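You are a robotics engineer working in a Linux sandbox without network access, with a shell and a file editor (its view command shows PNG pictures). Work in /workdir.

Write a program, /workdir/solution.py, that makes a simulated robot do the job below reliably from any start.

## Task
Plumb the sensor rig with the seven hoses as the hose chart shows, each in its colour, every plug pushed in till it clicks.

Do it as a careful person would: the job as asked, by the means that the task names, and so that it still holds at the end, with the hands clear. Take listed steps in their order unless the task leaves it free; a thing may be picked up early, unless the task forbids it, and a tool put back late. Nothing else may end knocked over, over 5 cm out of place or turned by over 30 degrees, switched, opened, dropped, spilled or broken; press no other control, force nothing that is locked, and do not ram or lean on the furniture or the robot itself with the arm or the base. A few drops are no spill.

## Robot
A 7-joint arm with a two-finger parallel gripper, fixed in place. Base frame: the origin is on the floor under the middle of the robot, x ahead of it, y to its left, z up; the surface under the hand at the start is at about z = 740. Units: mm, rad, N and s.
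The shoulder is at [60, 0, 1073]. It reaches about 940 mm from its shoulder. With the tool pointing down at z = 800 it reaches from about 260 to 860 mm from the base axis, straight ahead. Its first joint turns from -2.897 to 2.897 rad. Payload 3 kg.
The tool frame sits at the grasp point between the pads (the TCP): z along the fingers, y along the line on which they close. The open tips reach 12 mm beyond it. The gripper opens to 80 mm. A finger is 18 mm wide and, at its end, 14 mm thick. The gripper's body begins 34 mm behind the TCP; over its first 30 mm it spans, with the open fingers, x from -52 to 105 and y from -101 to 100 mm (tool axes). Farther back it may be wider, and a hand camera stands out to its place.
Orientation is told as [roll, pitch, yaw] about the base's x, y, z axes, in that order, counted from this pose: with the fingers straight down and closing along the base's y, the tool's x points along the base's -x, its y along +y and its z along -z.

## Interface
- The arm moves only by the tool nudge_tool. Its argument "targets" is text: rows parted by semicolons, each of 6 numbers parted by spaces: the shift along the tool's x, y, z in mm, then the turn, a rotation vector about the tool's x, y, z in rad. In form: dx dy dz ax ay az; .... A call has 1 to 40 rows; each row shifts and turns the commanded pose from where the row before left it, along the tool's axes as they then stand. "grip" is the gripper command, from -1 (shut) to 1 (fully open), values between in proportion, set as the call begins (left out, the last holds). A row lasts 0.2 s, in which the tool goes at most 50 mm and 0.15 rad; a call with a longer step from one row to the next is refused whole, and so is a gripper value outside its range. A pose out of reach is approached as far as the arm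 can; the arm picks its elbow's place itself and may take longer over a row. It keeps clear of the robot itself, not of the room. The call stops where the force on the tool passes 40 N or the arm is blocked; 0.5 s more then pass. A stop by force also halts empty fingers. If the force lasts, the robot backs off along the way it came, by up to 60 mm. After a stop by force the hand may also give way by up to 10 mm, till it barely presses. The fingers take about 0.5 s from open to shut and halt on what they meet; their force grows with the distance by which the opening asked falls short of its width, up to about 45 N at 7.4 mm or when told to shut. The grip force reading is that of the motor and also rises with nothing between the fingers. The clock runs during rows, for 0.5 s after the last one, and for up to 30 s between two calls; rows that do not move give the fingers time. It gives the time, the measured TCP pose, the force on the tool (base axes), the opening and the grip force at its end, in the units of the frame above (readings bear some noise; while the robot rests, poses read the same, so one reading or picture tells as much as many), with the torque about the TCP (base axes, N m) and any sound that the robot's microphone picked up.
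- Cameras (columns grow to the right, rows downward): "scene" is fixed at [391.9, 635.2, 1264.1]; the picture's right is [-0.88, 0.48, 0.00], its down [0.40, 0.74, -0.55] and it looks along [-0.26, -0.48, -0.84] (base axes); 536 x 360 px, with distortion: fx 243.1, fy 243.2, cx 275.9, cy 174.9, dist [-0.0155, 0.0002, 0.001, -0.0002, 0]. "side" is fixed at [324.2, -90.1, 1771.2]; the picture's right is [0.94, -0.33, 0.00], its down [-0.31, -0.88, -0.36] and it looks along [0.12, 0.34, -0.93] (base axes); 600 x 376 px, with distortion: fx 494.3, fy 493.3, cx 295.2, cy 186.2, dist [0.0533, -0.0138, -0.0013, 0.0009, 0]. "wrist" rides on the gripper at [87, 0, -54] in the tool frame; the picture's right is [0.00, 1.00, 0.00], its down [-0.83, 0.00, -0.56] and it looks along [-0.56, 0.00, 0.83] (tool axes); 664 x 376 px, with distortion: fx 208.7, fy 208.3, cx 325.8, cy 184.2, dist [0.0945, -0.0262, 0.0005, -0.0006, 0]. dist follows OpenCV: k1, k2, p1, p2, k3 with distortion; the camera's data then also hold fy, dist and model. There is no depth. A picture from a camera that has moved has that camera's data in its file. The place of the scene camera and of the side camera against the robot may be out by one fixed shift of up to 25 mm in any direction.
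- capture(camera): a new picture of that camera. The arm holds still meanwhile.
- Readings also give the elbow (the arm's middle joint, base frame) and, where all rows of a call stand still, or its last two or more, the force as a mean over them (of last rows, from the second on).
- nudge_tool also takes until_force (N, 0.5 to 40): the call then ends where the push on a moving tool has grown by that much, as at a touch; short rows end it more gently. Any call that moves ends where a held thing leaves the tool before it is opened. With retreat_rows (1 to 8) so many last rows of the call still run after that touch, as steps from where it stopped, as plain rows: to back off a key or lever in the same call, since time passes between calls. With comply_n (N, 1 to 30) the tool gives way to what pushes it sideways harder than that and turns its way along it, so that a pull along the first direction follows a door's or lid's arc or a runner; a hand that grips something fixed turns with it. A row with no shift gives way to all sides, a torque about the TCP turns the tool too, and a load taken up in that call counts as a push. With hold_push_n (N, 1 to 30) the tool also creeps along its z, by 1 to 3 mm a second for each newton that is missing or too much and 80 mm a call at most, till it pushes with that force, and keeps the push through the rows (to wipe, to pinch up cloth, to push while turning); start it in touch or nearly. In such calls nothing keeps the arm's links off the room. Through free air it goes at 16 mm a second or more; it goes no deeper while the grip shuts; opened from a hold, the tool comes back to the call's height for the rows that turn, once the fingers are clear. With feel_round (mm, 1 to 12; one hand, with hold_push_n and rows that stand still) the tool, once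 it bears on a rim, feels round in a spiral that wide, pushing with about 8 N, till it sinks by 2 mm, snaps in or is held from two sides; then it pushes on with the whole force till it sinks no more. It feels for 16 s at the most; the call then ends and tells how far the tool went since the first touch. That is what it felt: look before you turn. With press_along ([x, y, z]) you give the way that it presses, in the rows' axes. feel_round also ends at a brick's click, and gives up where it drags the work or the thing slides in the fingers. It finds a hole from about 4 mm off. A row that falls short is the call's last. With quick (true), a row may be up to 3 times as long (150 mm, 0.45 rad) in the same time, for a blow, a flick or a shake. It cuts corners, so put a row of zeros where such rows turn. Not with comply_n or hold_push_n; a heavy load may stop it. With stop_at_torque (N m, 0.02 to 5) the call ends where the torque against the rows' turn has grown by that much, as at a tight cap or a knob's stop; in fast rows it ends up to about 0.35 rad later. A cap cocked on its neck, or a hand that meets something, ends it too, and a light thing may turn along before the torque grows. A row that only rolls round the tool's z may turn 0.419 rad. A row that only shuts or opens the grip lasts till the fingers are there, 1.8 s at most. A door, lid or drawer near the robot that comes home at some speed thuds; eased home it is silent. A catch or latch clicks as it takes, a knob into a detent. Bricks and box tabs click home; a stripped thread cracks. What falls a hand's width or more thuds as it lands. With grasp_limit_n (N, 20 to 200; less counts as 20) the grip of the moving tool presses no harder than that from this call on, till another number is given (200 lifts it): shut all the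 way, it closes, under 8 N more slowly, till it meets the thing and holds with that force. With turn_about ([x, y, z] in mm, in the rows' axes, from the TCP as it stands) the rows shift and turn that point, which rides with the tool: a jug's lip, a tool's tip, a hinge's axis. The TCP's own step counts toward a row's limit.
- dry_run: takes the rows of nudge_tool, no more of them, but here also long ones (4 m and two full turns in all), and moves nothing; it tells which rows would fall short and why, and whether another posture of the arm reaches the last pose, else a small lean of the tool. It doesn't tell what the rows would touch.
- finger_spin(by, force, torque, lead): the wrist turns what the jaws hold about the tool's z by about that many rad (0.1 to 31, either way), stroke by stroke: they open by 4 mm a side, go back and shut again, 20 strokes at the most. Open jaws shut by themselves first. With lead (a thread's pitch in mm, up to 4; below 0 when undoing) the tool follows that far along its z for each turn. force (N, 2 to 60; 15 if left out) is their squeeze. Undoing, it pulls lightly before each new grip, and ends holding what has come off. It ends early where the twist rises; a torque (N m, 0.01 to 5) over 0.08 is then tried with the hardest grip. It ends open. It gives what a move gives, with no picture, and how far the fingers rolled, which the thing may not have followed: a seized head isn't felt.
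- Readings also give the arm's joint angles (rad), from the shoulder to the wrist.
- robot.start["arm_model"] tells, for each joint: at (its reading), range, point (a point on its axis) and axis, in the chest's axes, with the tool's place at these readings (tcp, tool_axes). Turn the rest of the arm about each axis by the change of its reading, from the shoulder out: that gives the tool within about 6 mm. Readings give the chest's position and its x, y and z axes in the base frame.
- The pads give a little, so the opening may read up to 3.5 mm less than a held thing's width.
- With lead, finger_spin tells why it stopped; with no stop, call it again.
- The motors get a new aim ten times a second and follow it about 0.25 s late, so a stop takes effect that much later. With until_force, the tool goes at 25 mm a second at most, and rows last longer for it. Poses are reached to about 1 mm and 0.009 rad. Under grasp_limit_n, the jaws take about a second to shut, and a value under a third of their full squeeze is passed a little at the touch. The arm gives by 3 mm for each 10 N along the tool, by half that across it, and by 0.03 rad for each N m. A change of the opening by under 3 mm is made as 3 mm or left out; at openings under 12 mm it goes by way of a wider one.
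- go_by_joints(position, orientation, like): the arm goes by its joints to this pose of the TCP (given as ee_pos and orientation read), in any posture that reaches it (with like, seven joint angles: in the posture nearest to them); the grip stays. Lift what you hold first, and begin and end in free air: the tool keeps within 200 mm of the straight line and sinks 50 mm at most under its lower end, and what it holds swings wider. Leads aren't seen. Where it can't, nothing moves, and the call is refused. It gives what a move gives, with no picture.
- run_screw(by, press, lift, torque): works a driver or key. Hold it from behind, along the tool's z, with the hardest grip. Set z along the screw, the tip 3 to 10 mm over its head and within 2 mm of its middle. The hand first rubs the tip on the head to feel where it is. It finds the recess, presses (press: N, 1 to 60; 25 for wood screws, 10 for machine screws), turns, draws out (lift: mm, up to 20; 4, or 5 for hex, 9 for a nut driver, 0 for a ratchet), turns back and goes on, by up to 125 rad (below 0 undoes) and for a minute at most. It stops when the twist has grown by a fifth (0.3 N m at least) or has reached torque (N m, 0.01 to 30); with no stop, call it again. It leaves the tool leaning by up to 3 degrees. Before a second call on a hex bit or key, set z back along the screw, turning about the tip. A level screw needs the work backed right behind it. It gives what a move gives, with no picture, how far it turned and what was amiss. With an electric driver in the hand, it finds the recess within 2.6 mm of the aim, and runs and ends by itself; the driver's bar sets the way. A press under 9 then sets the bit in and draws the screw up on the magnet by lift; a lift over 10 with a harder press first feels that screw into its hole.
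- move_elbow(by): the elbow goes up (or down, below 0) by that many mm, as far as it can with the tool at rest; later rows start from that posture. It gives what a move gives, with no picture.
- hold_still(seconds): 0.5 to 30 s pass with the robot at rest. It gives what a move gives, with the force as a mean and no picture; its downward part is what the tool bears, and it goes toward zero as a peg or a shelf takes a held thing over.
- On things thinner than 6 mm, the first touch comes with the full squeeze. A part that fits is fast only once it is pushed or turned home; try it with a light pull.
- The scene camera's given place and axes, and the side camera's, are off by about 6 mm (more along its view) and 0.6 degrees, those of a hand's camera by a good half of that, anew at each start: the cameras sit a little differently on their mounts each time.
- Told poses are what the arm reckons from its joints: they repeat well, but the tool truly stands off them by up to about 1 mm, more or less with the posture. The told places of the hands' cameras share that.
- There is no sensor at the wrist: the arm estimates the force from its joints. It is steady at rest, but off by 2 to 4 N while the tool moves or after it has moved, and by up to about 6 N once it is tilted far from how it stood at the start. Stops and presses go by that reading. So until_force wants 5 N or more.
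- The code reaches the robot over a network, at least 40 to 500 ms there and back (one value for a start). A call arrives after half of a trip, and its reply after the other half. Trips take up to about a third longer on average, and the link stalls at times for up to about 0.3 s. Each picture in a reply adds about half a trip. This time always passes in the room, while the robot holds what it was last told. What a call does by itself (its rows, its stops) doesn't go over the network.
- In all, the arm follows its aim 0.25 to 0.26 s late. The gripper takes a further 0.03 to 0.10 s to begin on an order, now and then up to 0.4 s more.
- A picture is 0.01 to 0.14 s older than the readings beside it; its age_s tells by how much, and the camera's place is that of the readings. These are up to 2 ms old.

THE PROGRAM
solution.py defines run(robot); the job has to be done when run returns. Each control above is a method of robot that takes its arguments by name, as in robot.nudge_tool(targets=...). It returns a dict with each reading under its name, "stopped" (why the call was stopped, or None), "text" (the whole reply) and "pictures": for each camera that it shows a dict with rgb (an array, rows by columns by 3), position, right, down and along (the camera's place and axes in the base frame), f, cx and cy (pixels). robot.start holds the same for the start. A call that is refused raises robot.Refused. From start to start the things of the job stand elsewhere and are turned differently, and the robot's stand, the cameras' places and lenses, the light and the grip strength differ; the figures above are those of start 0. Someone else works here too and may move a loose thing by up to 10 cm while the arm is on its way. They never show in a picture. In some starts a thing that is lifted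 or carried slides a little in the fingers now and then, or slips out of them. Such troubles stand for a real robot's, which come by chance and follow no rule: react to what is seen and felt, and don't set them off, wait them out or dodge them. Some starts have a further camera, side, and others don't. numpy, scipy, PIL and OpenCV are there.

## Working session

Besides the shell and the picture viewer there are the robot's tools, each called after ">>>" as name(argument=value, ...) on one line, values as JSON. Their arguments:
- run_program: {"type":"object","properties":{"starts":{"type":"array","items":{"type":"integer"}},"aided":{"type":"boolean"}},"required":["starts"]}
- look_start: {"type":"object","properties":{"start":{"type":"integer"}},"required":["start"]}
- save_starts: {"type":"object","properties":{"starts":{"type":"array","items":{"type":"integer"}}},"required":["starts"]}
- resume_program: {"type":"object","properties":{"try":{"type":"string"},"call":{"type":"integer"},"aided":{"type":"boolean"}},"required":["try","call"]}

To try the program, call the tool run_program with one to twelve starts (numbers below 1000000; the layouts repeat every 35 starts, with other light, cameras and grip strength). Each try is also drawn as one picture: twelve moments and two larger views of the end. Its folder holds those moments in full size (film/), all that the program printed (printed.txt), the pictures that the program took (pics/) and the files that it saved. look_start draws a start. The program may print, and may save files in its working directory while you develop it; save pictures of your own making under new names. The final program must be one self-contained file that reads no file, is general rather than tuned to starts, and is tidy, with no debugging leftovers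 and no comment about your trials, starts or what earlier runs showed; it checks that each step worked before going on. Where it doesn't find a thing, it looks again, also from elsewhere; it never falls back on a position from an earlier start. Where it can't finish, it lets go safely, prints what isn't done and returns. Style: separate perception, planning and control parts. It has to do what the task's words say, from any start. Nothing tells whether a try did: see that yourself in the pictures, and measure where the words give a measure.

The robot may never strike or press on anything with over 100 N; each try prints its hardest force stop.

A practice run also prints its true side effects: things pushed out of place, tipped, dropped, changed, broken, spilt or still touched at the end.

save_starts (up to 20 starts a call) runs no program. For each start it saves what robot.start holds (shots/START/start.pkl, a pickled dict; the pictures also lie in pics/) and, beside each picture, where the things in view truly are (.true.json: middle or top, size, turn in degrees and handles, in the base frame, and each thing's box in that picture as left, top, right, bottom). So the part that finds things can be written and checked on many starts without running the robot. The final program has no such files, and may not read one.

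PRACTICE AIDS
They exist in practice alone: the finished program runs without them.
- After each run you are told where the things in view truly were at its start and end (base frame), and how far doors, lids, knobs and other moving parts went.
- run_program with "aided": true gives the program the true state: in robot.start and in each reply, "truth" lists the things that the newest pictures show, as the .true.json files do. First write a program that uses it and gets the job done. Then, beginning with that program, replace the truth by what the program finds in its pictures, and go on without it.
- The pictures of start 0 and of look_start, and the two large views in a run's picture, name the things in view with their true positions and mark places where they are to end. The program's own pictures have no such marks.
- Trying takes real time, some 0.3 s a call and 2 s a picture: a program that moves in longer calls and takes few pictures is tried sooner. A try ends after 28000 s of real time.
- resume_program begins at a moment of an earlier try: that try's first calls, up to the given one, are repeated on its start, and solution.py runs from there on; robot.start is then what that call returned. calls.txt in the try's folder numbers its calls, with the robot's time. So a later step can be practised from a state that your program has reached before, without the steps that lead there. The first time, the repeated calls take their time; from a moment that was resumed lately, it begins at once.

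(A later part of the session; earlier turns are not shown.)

>>> run_program(starts=[1,2,3,4,6,7,22,26,29,32,19,10], aided=true)

```text
start 1: the program ran to its end; ended at 1801 s after 1228 calls; force stops 0; side effects: none; picture: runs/019_start1/film.png
truly, at the start (base frame, mm): red hose middle [419.0, 182.0, 751.0]; red hose plug middle [387.0, 94.0, 754.0], turned -9.0 degrees; red hose plug middle [425.0, 89.0, 754.0], turned 172.0 degrees; white hose middle [522.0, -503.0, 751.0]; white hose plug middle [507.0, -410.0, 754.0], turned 178.0 degrees; white hose plug middle [545.0, -412.0, 754.0], turned -3.0 degrees; white hose middle [432.0, -499.0, 751.0]; white hose plug middle [417.0, -406.0, 754.0], turned 178.0 degrees; white hose plug middle [455.0, -408.0, 754.0], turned -3.0 degrees; white hose middle [342.0, -495.0, 751.0]; white hose plug middle [327.0, -402.0, 754.0], turned 178.0 degrees; white hose plug middle [365.0, -404.0, 754.0], turned -3.0 degrees; yellow hose middle [347.0, 192.0, 751.0]; yellow hose plug middle [316.0, 104.0, 754.0], turned 174.0 degrees; yellow hose plug middle [354.0, 99.0, 754.0], turned 173.0 degrees; green hose middle [562.0, 162.0, 751.0]
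truly, at the end (base frame, mm): red hose middle [493.0, -188.0, 825.0]; red hose plug middle [483.0, -81.0, 805.0], turned 112.0 degrees; red hose plug middle [509.0, -293.0, 795.0], turned 150.0 degrees; white hose middle [617.0, -242.0, 849.0]; white hose plug middle [581.0, -243.0, 809.0], turned 146.0 degrees; white hose plug middle [573.0, -182.0, 810.0], turned 80.0 degrees; white hose middle [520.0, -215.0, 811.0]; white hose plug middle [588.0, -290.0, 810.0], turned 126.0 degrees; white hose plug middle [457.0, -123.0, 805.0], turned 50.0 degrees; white hose middle [518.0, -75.0, 860.0]; white hose plug middle [557.0, -64.0, 820.0], turned -47.0 degrees; yellow hose middle [495.0, -233.0, 855.0]; yellow hose plug middle [444.0, -245.0, 796.0], turned -72.0 degrees; yellow hose plug middle [494.0, -157.0, 806.0], turned -74.0 degrees; green hose middle [371.0, -91.0, 832.0]; green hose plug middle [432.0, -62.0, 786.0], turned 166.0 degrees
green hose 3-D: the plug did not click into port 3
green hose 3-D: the green plug cannot be reached
green hose 3-D: the grasp missed the barrel
green hose 3-D: the grasp missed the barrel
green hose 3-D: the green plug cannot be reached
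green hose 3-D: a pose was out of reach
green hose 3-D: no loose green plug was found
green hose 3-D: no loose green plug was found
green hose 3-D: no loose green plug was found
green hose 3-D: the grasp missed the barrel
green hose 3-D: no loose green plug was found
green hose 3-D: no loose green plug was found
w
    if r['time_s']>_S['cap']: raise _Cap
                              ^^^^^^^^^^
<run_path>._Cap

seated 1234ABCEFGHPV

start 2: the program ran to its end; ended at 1755 s after 1038 calls; force stops 0; side effects: none; picture: runs/019_start2/film.png
truly, at the start (base frame, mm): red hose middle [266.0, 410.0, 751.0]; red hose plug middle [319.0, 333.0, 754.0], turned 46.0 degrees; red hose plug middle [345.0, 360.0, 754.0], turned -134.0 degrees; white hose middle [827.0, 50.0, 751.0]; white hose plug middle [745.0, 96.0, 754.0], turned -130.0 degrees; white hose plug middle [770.0, 124.0, 754.0], turned 49.0 degrees; white hose middle [768.0, -18.0, 751.0]; white hose plug middle [686.0, 28.0, 754.0], turned -130.0 degrees; white hose plug middle [711.0, 56.0, 754.0], turned 49.0 degrees; white hose middle [709.0, -86.0, 751.0]; white hose plug middle [627.0, -40.0, 754.0], turned -130.0 degrees; white hose plug middle [652.0, -12.0, 754.0], turned 49.0 degrees; yellow hose middle [216.0, 358.0, 751.0]; yellow hose plug middle [269.0, 281.0, 754.0], turned -132.0 degrees; yellow hose plug middle [295.0, 308.0, 754.0], turned -133.0 degrees; green hose middle [366.0, 514.0, 751.0]
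truly, at the end (base frame, mm): red hose middle [530.0, 194.0, 824.0]; red hose plug middle [457.0, 271.0, 806.0], turned 157.0 degrees; red hose plug middle [605.0, 119.0, 795.0], turned -173.0 degrees; white hose middle [540.0, 327.0, 895.0]; white hose plug middle [504.0, 330.0, 820.0], turned -70.0 degrees; white hose plug middle [555.0, 280.0, 810.0], turned -125.0 degrees; white hose middle [636.0, 220.0, 807.0]; white hose plug middle [633.0, 202.0, 809.0], turned 171.0 degrees; white hose plug middle [589.0, 246.0, 810.0], turned 124.0 degrees; white hose middle [560.0, 191.0, 813.0]; white hose plug middle [666.0, 169.0, 810.0], turned 95.0 degrees; white hose plug middle [461.0, 222.0, 806.0], turned 127.0 degrees; yellow hose middle [562.0, 166.0, 839.0]; yellow hose plug middle [525.0, 117.0, 796.0], turned -22.0 degrees; yellow hose plug middle [511.0, 218.0, 808.0], turned -27.0 degrees; green hose middle [478.0, 149.0, 837.0]
yellow hose 2-C: the plug did not click into port 2
seated 1234ABCDEFGHPV

start 3: the program ran to its end; ended at 1787 s after 1101 calls; force stops 0; side effects: none; picture: runs/019_start3/film.png
truly, at the start (base frame, mm): red hose middle [588.0, 252.0, 751.0]; red hose plug middle [564.0, 161.0, 754.0], turned -3.0 degrees; red hose plug middle [602.0, 159.0, 754.0], turned 178.0 degrees; white hose middle [703.0, -443.0, 751.0]; white hose plug middle [683.0, -351.0, 754.0], turned -179.0 degrees; white hose plug middle [721.0, -350.0, 754.0], turned 0.0 degrees; white hose middle [613.0, -443.0, 751.0]; white hose plug middle [593.0, -351.0, 754.0], turned -179.0 degrees; white hose plug middle [631.0, -351.0, 754.0], turned 0.0 degrees; white hose middle [523.0, -444.0, 751.0]; white hose plug middle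 [503.0, -352.0, 754.0], turned -179.0 degrees; white hose plug middle [541.0, -352.0, 754.0], turned 0.0 degrees; yellow hose middle [515.0, 255.0, 751.0]; yellow hose plug middle [493.0, 164.0, 754.0], turned 179.0 degrees; yellow hose plug middle [530.0, 163.0, 754.0], turned 179.0 degrees; green hose middle [731.0, 245.0, 751.0]
truly, at the end (base frame, mm): red hose middle [659.0, -105.0, 833.0]; red hose plug middle [636.0, -4.0, 806.0], turned 160.0 degrees; red hose plug middle [656.0, -216.0, 795.0], turned 134.0 degrees; white hose middle [674.0, 3.0, 869.0]; white hose plug middle [709.0, 12.0, 820.0], turned -56.0 degrees; white hose plug middle [718.0, -57.0, 810.0], turned -154.0 degrees; white hose middle [768.0, -148.0, 840.0]; white hose plug middle [730.0, -167.0, 810.0], turned 133.0 degrees; white hose plug middle [723.0, -107.0, 810.0], turned 61.0 degrees; white hose middle [682.0, -120.0, 827.0]; white hose plug middle [735.0, -215.0, 811.0], turned 132.0 degrees; white hose plug middle [608.0, -45.0, 806.0], turned -40.0 degrees; yellow hose middle [586.0, -149.0, 847.0]; yellow hose plug middle [592.0, -166.0, 796.0], turned -122.0 degrees; yellow hose plug middle [644.0, -80.0, 807.0], turned -56.0 degrees; green hose middle [576.0, -109.0, 845.0]
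white hose F-G: no loose white plug was found
white hose F-G: the white plug cannot be reached
white hose F-G: the white plug cannot be reached
white hose F-G: the white plug cannot be reached
white hose F-G: the white plug cannot be reached
white hose F-G: the white plug cannot be reached
white hose F-G: the white plug cannot be reached
white hose F-G: the white plug cannot be reached
white hose F-G: the white plug cannot be reached
white hose F-G: the white plug cannot be reached
white hose F-G: the white plug cannot be reached
white hose F-G: the white plug cannot be reached
white hose F-G: the white plug cannot be reached
white hose F-G: the white plug cannot be reached
seated 1234ABCDEGHPV

start 4: the program ran to its end; ended at 1656 s after 977 calls; force stops 0; side effects: none; picture: runs/019_start4/film.png
truly, at the start (base frame, mm): red hose middle [293.0, 384.0, 751.0]; red hose plug middle [338.0, 302.0, 754.0], turned 40.0 degrees; red hose plug middle [367.0, 326.0, 754.0], turned -139.0 degrees; white hose middle [845.0, -36.0, 751.0]; white hose plug middle [769.0, 21.0, 754.0], turned -138.0 degrees; white hose plug middle [798.0, 46.0, 754.0], turned 41.0 degrees; white hose middle [777.0, -95.0, 751.0]; white hose plug middle [702.0, -39.0, 754.0], turned -138.0 degrees; white hose plug middle [730.0, -14.0, 754.0], turned 41.0 degrees; white hose middle [710.0, -155.0, 751.0]; white hose plug middle [634.0, -99.0, 754.0], turned -138.0 degrees; white hose plug middle [663.0, -73.0, 754.0], turned 41.0 degrees; yellow hose middle [238.0, 336.0, 751.0]; yellow hose plug middle [284.0, 255.0, 754.0], turned -138.0 degrees; yellow hose plug middle [313.0, 279.0, 754.0], turned -138.0 degrees; green hose middle [402.0, 477.0, 751.0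]
truly, at the end (base frame, mm): red hose middle [556.0, 171.0, 829.0]; red hose plug middle [475.0, 226.0, 806.0], turned 164.0 degrees; red hose plug middle [647.0, 102.0, 796.0], turned 178.0 degrees; white hose middle [530.0, 241.0, 825.0]; white hose plug middle [570.0, 251.0, 810.0], turned 112.0 degrees; white hose plug middle [512.0, 292.0, 820.0], turned -89.0 degrees; white hose middle [675.0, 180.0, 849.0]; white hose plug middle [661.0, 189.0, 809.0], turned 176.0 degrees; white hose plug middle [610.0, 224.0, 811.0], turned 100.0 degrees; white hose middle [598.0, 162.0, 813.0]; white hose plug middle [700.0, 161.0, 810.0], turned 179.0 degrees; white hose plug middle [488.0, 178.0, 805.0], turned 81.0 degrees; yellow hose middle [575.0, 116.0, 861.0]; yellow hose plug middle [569.0, 86.0, 796.0], turned -62.0 degrees; yellow hose plug middle [538.0, 183.0, 806.0], turned -35.0 degrees; green hose middle [519.0, 93.0, 862.0]
blue hose 4-A: the hole of port A was not found
white hose P-E: the plug did not click into port E
seated 1234ABCDEFGHPV

start 6: the program ran to its end; ended at 1800 s after 1214 calls; force stops 1, the hardest at 40 N; side effects: none; picture: runs/019_start6/film.png
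truly, at the start (base frame, mm): red hose middle [197.0, 479.0, 751.0]; red hose plug middle [245.0, 398.0, 754.0], turned 42.0 degrees; red hose plug middle [273.0, 424.0, 754.0], turned -137.0 degrees; white hose middle [767.0, 65.0, 751.0]; white hose plug middle [690.0, 119.0, 754.0], turned -136.0 degrees; white hose plug middle [717.0, 145.0, 754.0], turned 43.0 degrees; white hose middle [702.0, 4.0, 751.0]; white hose plug middle [624.0, 57.0, 754.0], turned -136.0 degrees; white hose plug middle [652.0, 83.0, 754.0], turned 43.0 degrees; white hose middle [636.0, -58.0, 751.0]; white hose plug middle [559.0, -5.0, 754.0], turned -136.0 degrees; white hose plug middle [587.0, 22.0, 754.0], turned 43.0 degrees; yellow hose middle [144.0, 429.0, 751.0]; yellow hose plug middle [192.0, 349.0, 754.0], turned -136.0 degrees; yellow hose plug middle [220.0, 375.0, 754.0], turned -136.0 degrees; green hose middle [304.0, 575.0, 751.0]
truly, at the end (base frame, mm): red hose middle [474.0, 212.0, 830.0]; red hose plug middle [412.0, 294.0, 806.0], turned 145.0 degrees; red hose plug middle [563.0, 144.0, 795.0], turned 168.0 degrees; white hose middle [496.0, 351.0, 896.0]; white hose plug middle [459.0, 353.0, 820.0], turned -62.0 degrees; white hose plug middle [511.0, 305.0, 811.0], turned -126.0 degrees; white hose middle [615.0, 248.0, 833.0]; white hose plug middle [590.0, 227.0, 809.0], turned -171.0 degrees; white hose plug middle [546.0, 270.0, 810.0], turned 111.0 degrees; white hose middle [523.0, 224.0, 815.0]; white hose plug middle [624.0, 194.0, 810.0], turned 103.0 degrees; white hose plug middle [418.0, 245.0, 805.0], turned 131.0 degrees; yellow hose middle [520.0, 170.0, 829.0]; yellow hose plug middle [482.0, 140.0, 796.0], turned -32.0 degrees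; yellow hose plug middle [468.0, 240.0, 806.0], turned -28.0 degrees; green hose middle [302.0, 280.0, 817.0]
green hose 3-D: a pose was out of reach
green hose 3-D: the green plug cannot be reached
green hose 3-D: the green plug cannot be reached
green hose 3-D: the green plug cannot be reached
green hose 3-D: the green plug cannot be reached
green hose 3-D: the green plug cannot be reached
green hose 3-D: the green plug cannot be reached
green hose 3-D: the green plug cannot be reached
green hose 3-D: the green plug cannot be reached
green hose 3-D: the green plug cannot be reached
green hose 3-D: the green plug cannot be reached
green hose 3-D: the green plug cannot be reached
green hose 3-D: the green plug cannot be reached
yellow hose 2-C: no loose yellow plug was found
yellow hose 2-C: no loose yellow plug was found
yellow hose 2-C: no loose yellow plug was found
yellow hose 2-C: no loose yellow plug was found
yellow hose 2-C: no loose yellow plug was found
yellow hose 2-C: no loose yellow plug was found
w
    if r['time_s']>_S['cap']: raise _Cap
                              ^^^^^^^^^^
<run_path>._Cap

seated 1234ABEFGHPV

start 7: the program ran to its end; ended at 546 s after 339 calls; force stops 0; side effects: none; picture: runs/019_start7/film.png
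truly, at the start (base frame, mm): red hose middle [260.0, 433.0, 751.0]; red hose plug middle [296.0, 346.0, 754.0], turned 34.0 degrees; red hose plug middle [327.0, 368.0, 754.0], turned -146.0 degrees; white hose middle [807.0, 20.0, 751.0]; white hose plug middle [731.0, 76.0, 754.0], turned -138.0 degrees; white hose plug middle [760.0, 101.0, 754.0], turned 41.0 degrees; white hose middle [739.0, -40.0, 751.0]; white hose plug middle [664.0, 16.0, 754.0], turned -138.0 degrees; white hose plug middle [693.0, 42.0, 754.0], turned 41.0 degrees; white hose middle [672.0, -100.0, 751.0]; white hose plug middle [597.0, -43.0, 754.0], turned -138.0 degrees; white hose plug middle [625.0, -18.0, 754.0], turned 41.0 degrees; yellow hose middle [200.0, 392.0, 751.0]; yellow hose plug middle [236.0, 306.0, 754.0], turned -144.0 degrees; yellow hose plug middle [267.0, 327.0, 754.0], turned -144.0 degrees; green hose middle [379.0, 513.0, 751.0]
truly, at the end (base frame, mm): red hose middle [259.0, 433.0, 751.0]; red hose plug middle [296.0, 346.0, 755.0], turned 34.0 degrees; red hose plug middle [325.0, 366.0, 754.0], turned -147.0 degrees; white hose middle [807.0, 20.0, 751.0]; white hose plug middle [732.0, 76.0, 755.0], turned -139.0 degrees; white hose plug middle [760.0, 101.0, 755.0], turned 41.0 degrees; white hose middle [650.0, 203.0, 869.0]; white hose plug middle [627.0, 188.0, 809.0], turned -180.0 degrees; white hose plug middle [586.0, 234.0, 810.0], turned 110.0 degrees; white hose middle [563.0, 195.0, 841.0]; white hose plug middle [658.0, 152.0, 811.0], turned 89.0 degrees; white hose plug middle [457.0, 219.0, 806.0], turned 124.0 degrees; yellow hose middle [200.0, 392.0, 751.0]; yellow hose plug middle [236.0, 306.0, 754.0], turned -144.0 degrees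; yellow hose plug middle [267.0, 327.0, 754.0], turned -145.0 degrees; green hose middle [379.0, 513.0, 751.0]
line 53, in _answer
Refused: it found no way there; nothing moved

seated 4AFGHV

start 22: the program ran to its end; ended at 1803 s after 899 calls; force stops 4, the hardest at 53 N; side effects: rig plate was pushed out of place; picture: runs/019_start22/film.png
truly, at the start (base frame, mm): red hose middle [274.0, 555.0, 751.0]; red hose plug middle [311.0, 469.0, 754.0], turned 34.0 degrees; red hose plug middle [343.0, 491.0, 754.0], turned -145.0 degrees; white hose middle [846.0, 116.0, 751.0]; white hose plug middle [769.0, 169.0, 754.0], turned -135.0 degrees; white hose plug middle [796.0, 195.0, 754.0], turned 44.0 degrees; white hose middle [782.0, 53.0, 751.0]; white hose plug middle [704.0, 106.0, 754.0], turned -135.0 degrees; white hose plug middle [731.0, 133.0, 754.0], turned 44.0 degrees; white hose middle [717.0, -9.0, 751.0]; white hose plug middle [639.0, 44.0, 754.0], turned -135.0 degrees; white hose plug middle [666.0, 70.0, 754.0], turned 44.0 degrees; yellow hose middle [215.0, 514.0, 751.0]; yellow hose plug middle [252.0, 428.0, 754.0], turned -143.0 degrees; yellow hose plug middle [283.0, 449.0, 754.0], turned -144.0 degrees; green hose middle [393.0, 637.0, 751.0]
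truly, at the end (base frame, mm): red hose middle [490.0, 632.0, 830.0]; red hose plug middle [441.0, 719.0, 811.0], turned 124.0 degrees; red hose plug middle [529.0, 527.0, 799.0], turned 165.0 degrees; white hose middle [601.0, 613.0, 824.0]; white hose plug middle [584.0, 596.0, 811.0], turned 145.0 degrees; white hose plug middle [556.0, 652.0, 811.0], turned 78.0 degrees; white hose middle [518.0, 608.0, 813.0]; white hose plug middle [605.0, 553.0, 811.0], turned 138.0 degrees; white hose plug middle [428.0, 671.0, 811.0], turned 47.0 degrees; white hose middle [549.0, 768.0, 780.0]; white hose plug middle [536.0, 694.0, 812.0], turned -111.0 degrees; white hose plug middle [446.0, 816.0, 750.0], turned 86.0 degrees; yellow hose middle [440.0, 628.0, 865.0]; yellow hose plug middle [453.0, 552.0, 801.0], turned -58.0 degrees; yellow hose plug middle [473.0, 651.0, 811.0], turned -64.0 degrees; green hose middle [413.0, 600.0, 817.0]
white hose P-E: the grasp missed the barrel
white hose P-E: the plug's tip was not felt
white hose P-E: the white plug is no longer where it was
white hose P-E: the white plug cannot be reached
white hose P-E: the white plug cannot be reached
white hose P-E: stopped in row 4: the force on the tool passed its limit at 53 N (the readings are from after the stop); the commanded pose is now the measured one
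white hose P-E: stopped in row 3: the force on the tool passed its limit at 46 N (the readings are from after the stop); the commanded pose is now the measured one
white hose P-E: stopped in row 4: the force on the tool passed its limit at 46 N (the readings are from after the stop); the commanded pose is now the measured one
w
    if r['time_s']>_S['cap']: raise _Cap
                              ^^^^^^^^^^
<run_path>._Cap

seated 1234ABCDEFGHV

start 26: the program ran to its end; ended at 1801 s after 927 calls; force stops 0; side effects: rig hose yellow4 b is still touched; rig hose red3 is still touched; rig hose yellow4 is still touched; rig hose green5 is still touched; picture: runs/019_start26/film.png
truly, at the start (base frame, mm): red hose middle [233.0, 501.0, 751.0]; red hose plug middle [274.0, 417.0, 754.0], turned 38.0 degrees; red hose plug middle [304.0, 440.0, 754.0], turned -142.0 degrees; white hose middle [795.0, 94.0, 751.0]; white hose plug middle [719.0, 149.0, 754.0], turned -137.0 degrees; white hose plug middle [747.0, 175.0, 754.0], turned 42.0 degrees; white hose middle [728.0, 33.0, 751.0]; white hose plug middle [652.0, 89.0, 754.0], turned -137.0 degrees; white hose plug middle [680.0, 114.0, 754.0], turned 42.0 degrees; white hose middle [662.0, -27.0, 751.0]; white hose plug middle [586.0, 28.0, 754.0], turned -137.0 degrees; white hose plug middle [614.0, 54.0, 754.0], turned 42.0 degrees; yellow hose middle [176.0, 456.0, 751.0]; yellow hose plug middle [218.0, 372.0, 754.0], turned -140.0 degrees; yellow hose plug middle [248.0, 396.0, 754.0], turned -141.0 degrees; green hose middle [346.0, 589.0, 751.0]
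truly, at the end (base frame, mm): red hose middle [528.0, 289.0, 820.0]; red hose plug middle [445.0, 345.0, 806.0], turned 161.0 degrees; red hose plug middle [626.0, 233.0, 796.0], turned -163.0 degrees; white hose middle [645.0, 343.0, 814.0]; white hose plug middle [633.0, 320.0, 810.0], turned -157.0 degrees; white hose plug middle [580.0, 352.0, 809.0], turned 132.0 degrees; white hose middle [568.0, 296.0, 813.0]; white hose plug middle [674.0, 296.0, 809.0], turned -175.0 degrees; white hose plug middle [461.0, 298.0, 807.0], turned 102.0 degrees; white hose middle [461.0, 381.0, 829.0]; white hose plug middle [477.0, 413.0, 820.0], turned 7.0 degrees; white hose plug middle [538.0, 377.0, 810.0], turned -118.0 degrees; yellow hose middle [531.0, 235.0, 875.0]; yellow hose plug middle [548.0, 212.0, 795.0], turned -17.0 degrees; yellow hose plug middle [507.0, 308.0, 810.0], turned -68.0 degrees; green hose middle [491.0, 224.0, 835.0]
yellow hose 2-C: the plug did not click into port 2
yellow hose 2-C: the yellow plug was not made out
yellow hose 2-C: the plug has slid in the fingers
yellow hose 2-C: the yellow plug is no longer where it was
yellow hose 2-C: no place to look from is in reach
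yellow hose 2-C: no place to look from is in reach
w
    if r['time_s']>_S['cap']: raise _Cap
                              ^^^^^^^^^^
<run_path>._Cap

seated 134ABCDEFGHPV

start 29: the program ran to its end; ended at 1800 s after 1189 calls; force stops 0; side effects: rig hose white0 a is still touched; picture: runs/019_start29/film.png
truly, at the start (base frame, mm): red hose middle [641.0, 198.0, 751.0]; red hose plug middle [609.0, 110.0, 754.0], turned -9.0 degrees; red hose plug middle [647.0, 104.0, 754.0], turned 172.0 degrees; white hose middle [729.0, -503.0, 751.0]; white hose plug middle [711.0, -411.0, 754.0], turned -179.0 degrees; white hose plug middle [749.0, -411.0, 754.0], turned -1.0 degrees; white hose middle [639.0, -503.0, 751.0]; white hose plug middle [621.0, -411.0, 754.0], turned -179.0 degrees; white hose plug middle [659.0, -411.0, 754.0], turned -1.0 degrees; white hose middle [549.0, -503.0, 751.0]; white hose plug middle [531.0, -410.0, 754.0], turned -179.0 degrees; white hose plug middle [569.0, -411.0, 754.0], turned -1.0 degrees; yellow hose middle [570.0, 208.0, 751.0]; yellow hose plug middle [538.0, 120.0, 754.0], turned 173.0 degrees; yellow hose plug middle [575.0, 114.0, 754.0], turned 173.0 degrees; green hose middle [784.0, 176.0, 751.0]
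truly, at the end (base frame, mm): red hose middle [696.0, -176.0, 843.0]; red hose plug middle [722.0, -76.0, 806.0], turned 137.0 degrees; red hose plug middle [656.0, -278.0, 796.0], turned 108.0 degrees; white hose middle [614.0, -496.0, 761.0]; white hose plug middle [664.0, -429.0, 793.0], turned -36.0 degrees; white hose plug middle [697.0, -442.0, 755.0], turned -48.0 degrees; white hose middle [783.0, -260.0, 846.0]; white hose plug middle [743.0, -264.0, 810.0], turned 134.0 degrees; white hose plug middle [761.0, -205.0, 809.0], turned 51.0 degrees; white hose middle [722.0, -201.0, 819.0]; white hose plug middle [729.0, -310.0, 810.0], turned 100.0 degrees; white hose plug middle [680.0, -103.0, 806.0], turned -55.0 degrees; yellow hose middle [672.0, -217.0, 842.0]; yellow hose plug middle [617.0, -208.0, 796.0], turned -103.0 degrees; yellow hose plug middle [699.0, -149.0, 806.0], turned -76.0 degrees; green hose middle [628.0, -142.0, 830.0]
blue hose 4-A: the plug did not click into port A
red hose 1-B: the plug did not click into port B
green hose 3-D: the plug did not click into port D
green hose 3-D: no loose green plug was found
green hose 3-D: no loose green plug was found
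green hose 3-D: no loose green plug was found
green hose 3-D: no loose green plug was found
green hose 3-D: no loose green plug was found
w
    if r['time_s']>_S['cap']: raise _Cap
                              ^^^^^^^^^^
<run_path>._Cap

seated 1234ABCFGHV

start 32: the program ran to its end; ended at 1801 s after 913 calls; force stops 0; side effects: rig hose yellow4 b is still touched; rig hose white0 is still touched; picture: runs/019_start32/film.png
truly, at the start (base frame, mm): red hose middle [296.0, 488.0, 751.0]; red hose plug middle [352.0, 413.0, 754.0], turned 48.0 degrees; red hose plug middle [377.0, 441.0, 754.0], turned -132.0 degrees; white hose middle [878.0, 104.0, 751.0]; white hose plug middle [801.0, 158.0, 754.0], turned -136.0 degrees; white hose plug middle [829.0, 184.0, 754.0], turned 43.0 degrees; white hose middle [812.0, 42.0, 751.0]; white hose plug middle [735.0, 97.0, 754.0], turned -136.0 degrees; white hose plug middle [763.0, 123.0, 754.0], turned 43.0 degrees; white hose middle [746.0, -19.0, 751.0]; white hose plug middle [669.0, 36.0, 754.0], turned -136.0 degrees; white hose plug middle [697.0, 62.0, 754.0], turned 43.0 degrees; yellow hose middle [248.0, 434.0, 751.0]; yellow hose plug middle [304.0, 359.0, 754.0], turned -130.0 degrees; yellow hose plug middle [329.0, 387.0, 754.0], turned -130.0 degrees; green hose middle [392.0, 595.0, 751.0]
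truly, at the end (base frame, mm): red hose middle [296.0, 488.0, 751.0]; red hose plug middle [352.0, 413.0, 755.0], turned 49.0 degrees; red hose plug middle [376.0, 440.0, 755.0], turned -133.0 degrees; white hose middle [610.0, 278.0, 817.0]; white hose plug middle [714.0, 258.0, 809.0], turned 178.0 degrees; white hose plug middle [508.0, 309.0, 806.0], turned 90.0 degrees; white hose middle [688.0, 319.0, 814.0]; white hose plug middle [680.0, 292.0, 809.0], turned -174.0 degrees; white hose plug middle [636.0, 335.0, 809.0], turned 111.0 degrees; white hose middle [689.0, -69.0, 751.0]; white hose plug middle [706.0, 12.0, 758.0], turned 115.0 degrees; white hose plug middle [731.0, 18.0, 755.0], turned 168.0 degrees; yellow hose middle [569.0, 239.0, 883.0]; yellow hose plug middle [573.0, 205.0, 796.0], turned -19.0 degrees; yellow hose plug middle [558.0, 306.0, 814.0], turned -115.0 degrees; green hose middle [392.0, 595.0, 751.0]
white hose H-V: the plug did not click into port H
white hose H-V: the grasp missed the barrel
white hose H-V: the grasp missed the barrel
yellow hose 2-C: the plug did not click into port 2
yellow hose 2-C: the plug did not click into port 2
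yellow hose 2-C: the plug did not click into port 2
w
    if r['time_s']>_S['cap']: raise _Cap
                              ^^^^^^^^^^
<run_path>._Cap

seated 4ACFGHV

start 19: the program ran to its end; ended at 1564 s after 1014 calls; force stops 0; side effects: none; picture: runs/019_start19/film.png
truly, at the start (base frame, mm): red hose middle [232.0, 492.0, 751.0]; red hose plug middle [277.0, 409.0, 754.0], turned 40.0 degrees; red hose plug middle [306.0, 434.0, 754.0], turned -139.0 degrees; white hose middle [807.0, 100.0, 751.0]; white hose plug middle [730.0, 153.0, 754.0], turned -135.0 degrees; white hose plug middle [757.0, 180.0, 754.0], turned 44.0 degrees; white hose middle [743.0, 38.0, 751.0]; white hose plug middle [665.0, 91.0, 754.0], turned -135.0 degrees; white hose plug middle [692.0, 117.0, 754.0], turned 44.0 degrees; white hose middle [678.0, -24.0, 751.0]; white hose plug middle [600.0, 29.0, 754.0], turned -135.0 degrees; white hose plug middle [628.0, 55.0, 754.0], turned 44.0 degrees; yellow hose middle [177.0, 445.0, 751.0]; yellow hose plug middle [223.0, 363.0, 754.0], turned -138.0 degrees; yellow hose plug middle [251.0, 387.0, 754.0], turned -138.0 degrees; green hose middle [342.0, 585.0, 751.0]
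truly, at the end (base frame, mm): red hose middle [554.0, 283.0, 835.0]; red hose plug middle [650.0, 218.0, 796.0], turned 74.0 degrees; red hose plug middle [514.0, 381.0, 806.0], turned -173.0 degrees; white hose middle [592.0, 431.0, 897.0]; white hose plug middle [566.0, 435.0, 821.0], turned -83.0 degrees; white hose plug middle [612.0, 383.0, 810.0], turned -108.0 degrees; white hose middle [701.0, 330.0, 825.0]; white hose plug middle [684.0, 299.0, 811.0], turned 169.0 degrees; white hose plug middle [644.0, 346.0, 809.0], turned 106.0 degrees; white hose middle [614.0, 292.0, 819.0]; white hose plug middle [715.0, 263.0, 810.0], turned -163.0 degrees; white hose plug middle [515.0, 331.0, 806.0], turned 150.0 degrees; yellow hose middle [599.0, 250.0, 834.0]; yellow hose plug middle [569.0, 222.0, 795.0], turned -70.0 degrees; yellow hose plug middle [564.0, 323.0, 805.0], turned -20.0 degrees; green hose middle [529.0, 262.0, 841.0]
white hose H-V: a pose was out of reach
red hose 1-B: the plug did not click into port B
white hose P-E: the white plug cannot be reached
seated 1234ABCDEFGHPV

start 10: the program ran to its end; ended at 1408 s after 773 calls; force stops 0; side effects: none; picture: runs/019_start10/film.png
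truly, at the start (base frame, mm): red hose middle [505.0, 155.0, 751.0]; red hose plug middle [501.0, 61.0, 754.0], turned 9.0 degrees; red hose plug middle [538.0, 67.0, 754.0], turned -170.0 degrees; white hose middle [648.0, -513.0, 751.0]; white hose plug middle [633.0, -420.0, 754.0], turned 178.0 degrees; white hose plug middle [671.0, -422.0, 754.0], turned -3.0 degrees; white hose middle [558.0, -509.0, 751.0]; white hose plug middle [544.0, -416.0, 754.0], turned 178.0 degrees; white hose plug middle [582.0, -418.0, 754.0], turned -3.0 degrees; white hose middle [468.0, -504.0, 751.0]; white hose plug middle [454.0, -411.0, 754.0], turned 178.0 degrees; white hose plug middle [492.0, -413.0, 754.0], turned -3.0 degrees; yellow hose middle [433.0, 142.0, 751.0]; yellow hose plug middle [430.0, 49.0, 754.0], turned -169.0 degrees; yellow hose plug middle [467.0, 55.0, 754.0], turned -169.0 degrees; green hose middle [647.0, 177.0, 751.0]
truly, at the end (base frame, mm): red hose middle [539.0, -201.0, 835.0]; red hose plug middle [557.0, -98.0, 807.0], turned 95.0 degrees; red hose plug middle [560.0, -311.0, 797.0], turned 149.0 degrees; white hose middle [635.0, -113.0, 900.0]; white hose plug middle [632.0, -89.0, 820.0], turned -120.0 degrees; white hose plug middle [634.0, -161.0, 810.0], turned -122.0 degrees; white hose middle [677.0, -268.0, 839.0]; white hose plug middle [638.0, -270.0, 810.0], turned 145.0 degrees; white hose plug middle [636.0, -208.0, 810.0], turned 70.0 degrees; white hose middle [601.0, -207.0, 826.0]; white hose plug middle [639.0, -317.0, 810.0], turned -11.0 degrees; white hose plug middle [526.0, -137.0, 806.0], turned 87.0 degrees; yellow hose middle [549.0, -252.0, 840.0]; yellow hose plug middle [500.0, -257.0, 795.0],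 turned -86.0 degrees; yellow hose plug middle [560.0, -175.0, 806.0], turned -83.0 degrees; green hose middle [485.0, -201.0, 838.0]
seated 1234ABCDEFGHPV
```

```bash
cd /workdir; for s in 10 2 19 4; do python3 dev/sm.py 019_start$s; done
```

```text
019_start10
86 [8 -281 14] h85 >G h128 t30 #51 |s-0.2/0.33 k16 g0.7 L30 t28 f1.5 ~t2 OK4
167 [59 -353 14] h261 >F h128 t25 #92 |s0.3/0.38 k22 g0.5 L37 t26 f1.1 1.0 -0.5 1.3 ~t2 OK5
256 [-82 -272 14] h84 >H h348 t20 #146 |s-1.6/0.36 k28 g0.4 L43 t29 f0.4 -0.1 1.0 0.7 1.7 ~t3 NO11 t7
   345 #185 Pose([119 -188 79] h347 t19) F [2.6, -1.2, 13.0] 11.7 ~t3 OK6
391 [18 -261 14] h282 >V h118 t35 #214 |s-1.3/0.27 k34 g-1.8 L46 t12 |s0.4/0.34 k36 g0.2 L44 t12 f-0.1 0.0 0.6 0.1 0.0 1.3 ~t1 OK3
   480 unfold None
502 [53 209 14] h277 >A h78 t20 #281 |s-1.4/0.59 k42 g-0.3 L47 f1.6 ~ OK3
587 [-64 -322 14] h217 >4 h128 t20 #320 |s0.4/0.56 k48 g0.2 L44 f1.1 2.3 ~ OK4
661 [-90 190 14] h278 >C h98 t20 #365 |s-1.3/0.57 p0.46 k54 g0.2 L44 t28 f2.2 ~t8 OK7
   739 unfold None
757 [-66 -292 14] h211 >2 h58 t20 #410 |s-0.7/0.27 k60 g-0.5 L47 t25 f2.0 ~t7 OK7
   822 unfold None
842 [-19 199 14] h277 >1 h278 t20 #460 |s-1.7/0.53 p0.00 k66 g-0.3 L47 t25 f1.1 0.0 0.9 0.2 1.3 ~t7 OK6
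944 [-58 237 14] h94 >B h268 t20 #515 |s-1.2/0.64 k72 g-0.6 L48 t26 f1.2 ~t10 NO11 t25
   1001 #543 Pose([28 -178 67] h268 t20) F [1.8, 5.9, 12.6] 11.7 ~t19 NO11 t19
   1024 #558 Pose([27 -177 63] h267 t20) F [3.0, -2.5, 13.5] 11.7 ~t3 OK1
1061 [124 218 14] h277 >3 h278 t20 #585 |s-1.0/0.52 k78 g-0.1 L45 f1.3 ~ OK3
   1124 unfold None
1144 [-59 239 14] h64 >D h268 t20 #626 |s-3.8/0.61 k84 g0.1 L45 f1.3 ~ OK5
1220 [98 -288 14] h86 >P h228 t20 #671 |s-1.7/0.28 k90 g0.4 L43 t26 f1.6 ~t6 OK7
1312 [57 178 14] h163 >E h248 t30 #715 |s-3.6/0.27 p0.47 k96 g-3.4 L48 t3 |s1.5/0.30 p0.53 k98 g0.1 L47 t3 f-0.2 0.0 1.5 ~t9 NO11 t9
   1384 #757 Pose([105 -32 80] h248 t30) F [0.5, 1.8, 13.8] 12.1 ~t5 OK1
   1408 inspect lost set() pic 101
019_start2
83 [17 -298 15] h94 >G h124 t30 #52 |s0.8/0.37 k16 g-0.2 L37 t25 f1.4 ~t2 OK3
161 [76 -359 15] h273 >F h124 t20 #92 |s-2.0/0.40 k22 g-0.3 L47 t26 f1.5 ~t7 OK7
237 [-73 -302 15] h94 >H h64 t20 #137 |s-0.7/0.24 p0.41 k28 g-0.5 L48 t26 f2.4 ~t5 OK4
315 [-62 -335 15] h244 >V h124 t20 #176 |s-2.4/0.42 k34 g-0.3 L47 t26 f1.6 ~t6 OK6
388 [92 180 15] h271 >A h74 t20 #221 |s-2.3/0.67 p0.46 k40 g-1.5 L53 f0.3 1.0 0.0 0.9 0.8 0.6 0.6 0.9 0.8 |s-0.2/0.66 p0.34 k42 g0.7 L49 f0.3 0.4 -0.5 1.0 ~ NO11
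   518 #292 Pose([27 -116 70] h73 t20) F [10.3, -3.1, 9.6] 11.9 ~ NO11
   540 #307 Pose([27 -119 67] h73 t20) F [7.4, 0.6, 11.1] 11.9 ~ OK1
577 [-44 -321 15] h284 >4 h124 t20 #333 |s-1.6/0.66 k48 g-0.0 L45 f1.4 ~ OK6
650 [-90 181 15] h271 >C h94 t20 #379 |s-2.5/0.63 p0.44 k54 g-0.7 L49 t26 f2.6 ~t9 OK11
741 [-57 -299 15] h216 >2 h54 t20 #425 |s-3.4/0.48 k60 g-1.2 L52 t26 f1.9 ~t18 NO11 t19 ~t20 NO11 t33 ~t32 NO11 t36
   840 insert TROUBLE the plug did not click into port 2 Pose([30 -39 91] h52 t20)
   840 plan_set_down Plug([-51 -318 15] h264 r0 s0.00)
   867 set_down None
890 [-50 -319 15] h228 >2 h54 t20 #511 |s-4.6/0.54 k66 g-2.1 L58 t19 |s0.3/0.62 k68 g0.1 L58 t19 f2.4 ~t11 NO11 t4 ~t5 NO11 t3 ~t2 OK9
   1008 unfold None
1028 [-18 181 15] h271 >1 h274 t20 #601 |s-1.7/0.57 k74 g0.2 L44 t25 f1.4 ~t2 OK6
1110 [-52 240 15] h90 >B h264 t20 #644 |s0.6/0.65 k80 g0.1 L44 t26 f- |s-0.3/0.66 k82 g-0.8 L48 t23 f1.5 ~t4 OK9
1204 [127 180 15] h271 >3 h284 t20 #703 |s-1.5/0.56 k88 g0.2 L44 f1.1 1.0 0.2 0.6 1.1 0.2 0.1 0.3 0.1 |s-0.4/0.54 k90 g-0.1 L44 f1.2 ~ OK3
1327 [-52 227 15] h60 >D h274 t20 #778 |s-2.6/0.64 k96 g0.1 L44 f2.5 ~ OK5
1402 [106 -294 15] h94 >P h254 t35 #823 |s0.5/0.27 k102 g-0.8 L39 t25 f0.0 0.1 0.1 0.2 -0.1 0.1 0.2 - |s0.0/0.22 k104 g0.4 L35 t26 f-0.3 -0.2 -0.1 -0.3 -0.3 0.3 0.1 0.0 -0.1 |s-0.5/0.23 k106 g-0.1 L36 t27 f-0.3 -0.4 -0.4 -0.4 -0.3 -0.2 -0.2 - |s0.7/0.22 k108 g0.7 L29 t27 f0.3 -0.2 1.0 -0.1 0.2 2.1 ~t4 OK5
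1656 [40 159 24] h194 r1
   1656 plan_set_down Plug([35 211 15] h114 r0 s0.00)
   1681 set_down None
1699 [37 203 15] h152 >E h224 t20 #1007 |s-4.2/0.39 k120 g-0.3 L42 t25 f1.5 ~t3 OK4
   1755 inspect lost set() pic 123
019_start19
69 [-45 -281 14] h93 >G h129 t20 #51 |s-1.1/0.31 k16 g-0.7 L49 t26 f1.1 1.9 ~t3 OK6
144 [16 -344 14] h235 >F h129 t25 #95 |s-0.9/0.43 k22 g-0.5 L43 t22 f1.4 ~t4 OK7
210 [-135 -285 14] h94 >H h349 t15 #141
   244 insert TROUBLE a pose was out of reach Pose([102 -186 124] h348 t15)
   244 plan_set_down Plug([-86 -295 14] h94 r0 s0.00)
   255 set_down TROUBLE a pose was out of reach Pose([-87 -299 60] h94 t-40)
   267 unfold None
280 [-80 -288 14] h161 >H h129 t25 #171 |s-0.1/0.32 k33 g-1.1 L46 t25 f1.4 ~t8 NO11 t8
   334 #198 Pose([101 -179 84] h128 t26) F [0.8, 0.5, 16.9] 11.6 ~t9 NO11 t7
   353 #213 Pose([101 -179 82] h128 t26) F [0.4, 0.4, 15.6] 11.6 ~t5 OK5
386 [49 -243 14] h205
   386 plan_set_down Plug([-85 -290 14] h209 r0 s0.00)
   409 set_down None
423 [5 -261 14] h177 >V h119 t35 #262 |s-3.3/0.22 k42 g-0.1 L32 t20 f1.5 ~t8 NO11 t6 ~t7 OK6
508 [-54 215 14] h269 >A h79 t20 #323 |s-1.6/0.43 k48 g-0.1 L45 f1.1 2.5 ~ OK3
584 [-68 -267 14] h189 >4 h129 t30 #364 |s-1.5/0.56 k54 g-0.2 L36 f2.7 ~ OK8
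   635 unfold None
651 [-198 217 14] h270 >C h59 t20 #413 |s-3.0/0.37 k60 g-0.8 L49 t26 f1.3 ~t15 NO11 t8
   713 #441 Pose([-28 -113 67] h58 t20) F [2.4, 0.3, 12.2] 11.6 ~t8 NO11 t6
   732 #456 Pose([-27 -113 66] h58 t20) F [1.9, 7.4, 11.5] 11.6 ~t3 OK5
767 [-130 -289 14] h206 >2 h89 t20 #485 |s-0.2/0.56 k66 g-0.5 L47 t26 f2.8 ~t6 OK11
836 [-89 216 14] h269 >1 h319 t20 #534 |s-2.2/0.58 k72 g-0.7 L49 t26 f0.6 0.1 1.1 -0.1 0.8 1.3 ~t5 OK8
927 [-98 201 14] h159 >B h269 t20 #592 |s-1.1/0.59 k78 g-0.8 L49 t30 f1.1 0.6 - |s-0.3/0.63 k80 g0.5 L47 t30 f0.0 0.0 0.5 -0.2 1.0 0.6 -0.2 -0.1 0.0 |s0.2/0.64 k82 g-0.1 L47 t28 f0.5 0.1 1.4 ~t29 NO11 t30
   1043 #677 Pose([28 -184 66] h268 t19) F [3.1, 0.1, 15.4] 11.9 ~t39 NO11 t40
   1062 #692 Pose([28 -181 65] h268 t19) F [4.0, -0.9, 14.9] 11.6 ~t40 NO11 t40
   1081 #707 Pose([28 -181 65] h267 t20) F [2.4, 1.0, 12.9] 11.6
   1082 insert TROUBLE the plug did not click into port B Pose([26 -178 75] h267 t20)
   1082 plan_set_down Plug([-73 231 14] h119 r0 s0.00)
   1108 set_down None
1124 [-74 232 14] h127 >B h269 t20 #732 |s-1.1/0.59 k88 g-0.2 L46 t15 f2.0 ~t2 OK6
1187 [18 214 14] h269 >3 h289 t20 #776 |s-1.3/0.51 k94 g-0.3 L47 f1.2 ~ OK6
1259 [-111 218 14] h75 >D h269 t20 #817 |s-0.8/0.64 k100 g0.2 L44 f3.0 ~ OK5
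1324 [44 -277 14] h94 >P h229 t20 #860 |s0.6/0.34 k106 g-0.3 L46 t26 f1.0 1.0 1.4 ~t12 NO11 t13
   1390 #893 Pose([105 42 96] h228 t21) F [-0.7, 3.7, 15.0] 11.6 ~t13 NO11 t17
   1410 #908 Pose([106 44 95] h228 t21) F [2.0, 2.8, 15.0] 11.6 ~t3 OK6
   1424 #918 Pose([99 38 90] h227 t20) F [4.8, 6.6, 9.6] 11.9
   1438 pick TROUBLE the white plug cannot be reached Pose([104 159 61] h158 t15)
1458 [98 160 14] h161
   1458 plan_set_down Plug([44 236 14] h109 r0 s0.00)
   1482 set_down None
1497 [46 234 14] h141 >E h249 t30 #970 |s-4.6/0.23 k118 g-1.1 L45 t14 f0.9 0.1 1.8 ~t7 OK11
   1564 inspect lost set() pic 121
019_start4
77 [-56 -302 14] h76 >G h125 t30 #51 |s0.7/0.35 k16 g1.3 L21 t31 f0.2 1.3 ~t5 OK5
158 [1 -333 14] h236 >F h125 t20 #94 |s-0.6/0.40 k22 g-0.9 L49 t26 f2.0 ~t5 OK10
232 [-143 -279 14] h76 >H h135 t20 #142 |s-1.0/0.34 k28 g0.7 L42 t26 f1.4 ~t2 OK8
   288 #166 Pose([100 -179 79] h135 t21) F [3.6, 3.7, 11.1] 11.6
313 [-44 -323 14] h205 >V h125 t25 #185 |s-0.3/0.40 k34 g0.4 L38 t26 f2.1 ~t2 OK7
   369 unfold None
389 [86 176 14] h256 >A h75 t20 #234 |s-1.3/0.62 k40 g0.8 L41 f0.8 -0.2 0.3 0.9 0.1 -0.4 0.3 0.3 0.3 |s-0.2/0.60 k42 g-0.1 L41 f0.3 0.1 0.2 0.7 0.3 0.5 0.0 0.4 0.5 |s-0.5/0.62 k44 g-0.1 L42 f0.4 0.1 0.7 0.3 0.0 0.1 0.3 0.2 0.3 |s-0.2/0.62 k46 g-0.1 L42 f0.3 0.4 0.1 0.4 0.3 0.6 0.5 0.5 0.6
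   603 insert TROUBLE the hole of port A was not found Pose([29 -118 86] h75 t20)
   603 plan_set_down Plug([115 217 14] h256 r0 s0.00)
   631 set_down None
649 [153 129 14] h252 >A h75 t20 #403 |s-0.1/0.66 k52 g-0.3 L47 f1.6 ~ OK5
734 [-81 -326 14] h287 >4 h125 t20 #445 |s-0.5/0.59 k58 g0.2 L44 f2.1 ~ OK4
800 [-53 212 14] h255 >C h55 t20 #488 |s-0.9/0.55 p0.00 k64 g0.6 L42 t26 f1.5 ~t3 OK9
888 [-139 -271 14] h195 >2 h55 t20 #535 |s-0.8/0.55 k70 g0.2 L44 t26 f1.6 ~t9 OK8
962 [17 194 14] h255 >1 h275 t20 #584 |s-1.5/0.59 k76 g0.1 L44 t29 f1.5 ~t9 NO11 t5 ~t6 OK7
1063 [10 250 14] h67 >B h265 t20 #643 |s-2.4/0.68 k82 g-0.5 L48 t25 f1.2 ~t9 NO11 t6 ~t7 OK11
1166 [153 163 14] h257 >D h65 t20 #708 |s-1.2/0.73 k88 g0.2 L44 f2.6 ~ OK4
1246 [-129 -329 14] h193 >3 h95 t20 #749 |s-1.5/0.70 k94 g0.0 L45 f2.1 ~ OK4
1311 [26 -318 14] h77 >E h245 t35 #792 |s-1.3/0.24 k100 g-0.8 L39 t26 f0.3 0.0 0.2 0.2 0.2 0.2 0.2 3.0 ~t27 NO11 t30
   1404 insert TROUBLE the plug did not click into port E Pose([103 -40 78] h245 t35)
   1404 plan_set_down Plug([-24 -322 14] h32 r0 s0.00)
   1433 set_down None
1470 [11 -297 14] h25 >E h225 t20 #880 |s-3.2/0.30 k110 g0.3 L43 t26 f1.6 ~t8 OK10
1561 pick Plug([227 64 6] h41 s-1.64)
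   1561 plan_set_down Plug([201 173 14] h65 r0 s0.00)
   1586 set_down None
1604 [207 167 14] h80 >P h95 t20 #947 |s-0.6/0.35 k119 g0.6 L42 t28 f3.0 ~t2 OK3
   1655 inspect lost set() pic 122
```

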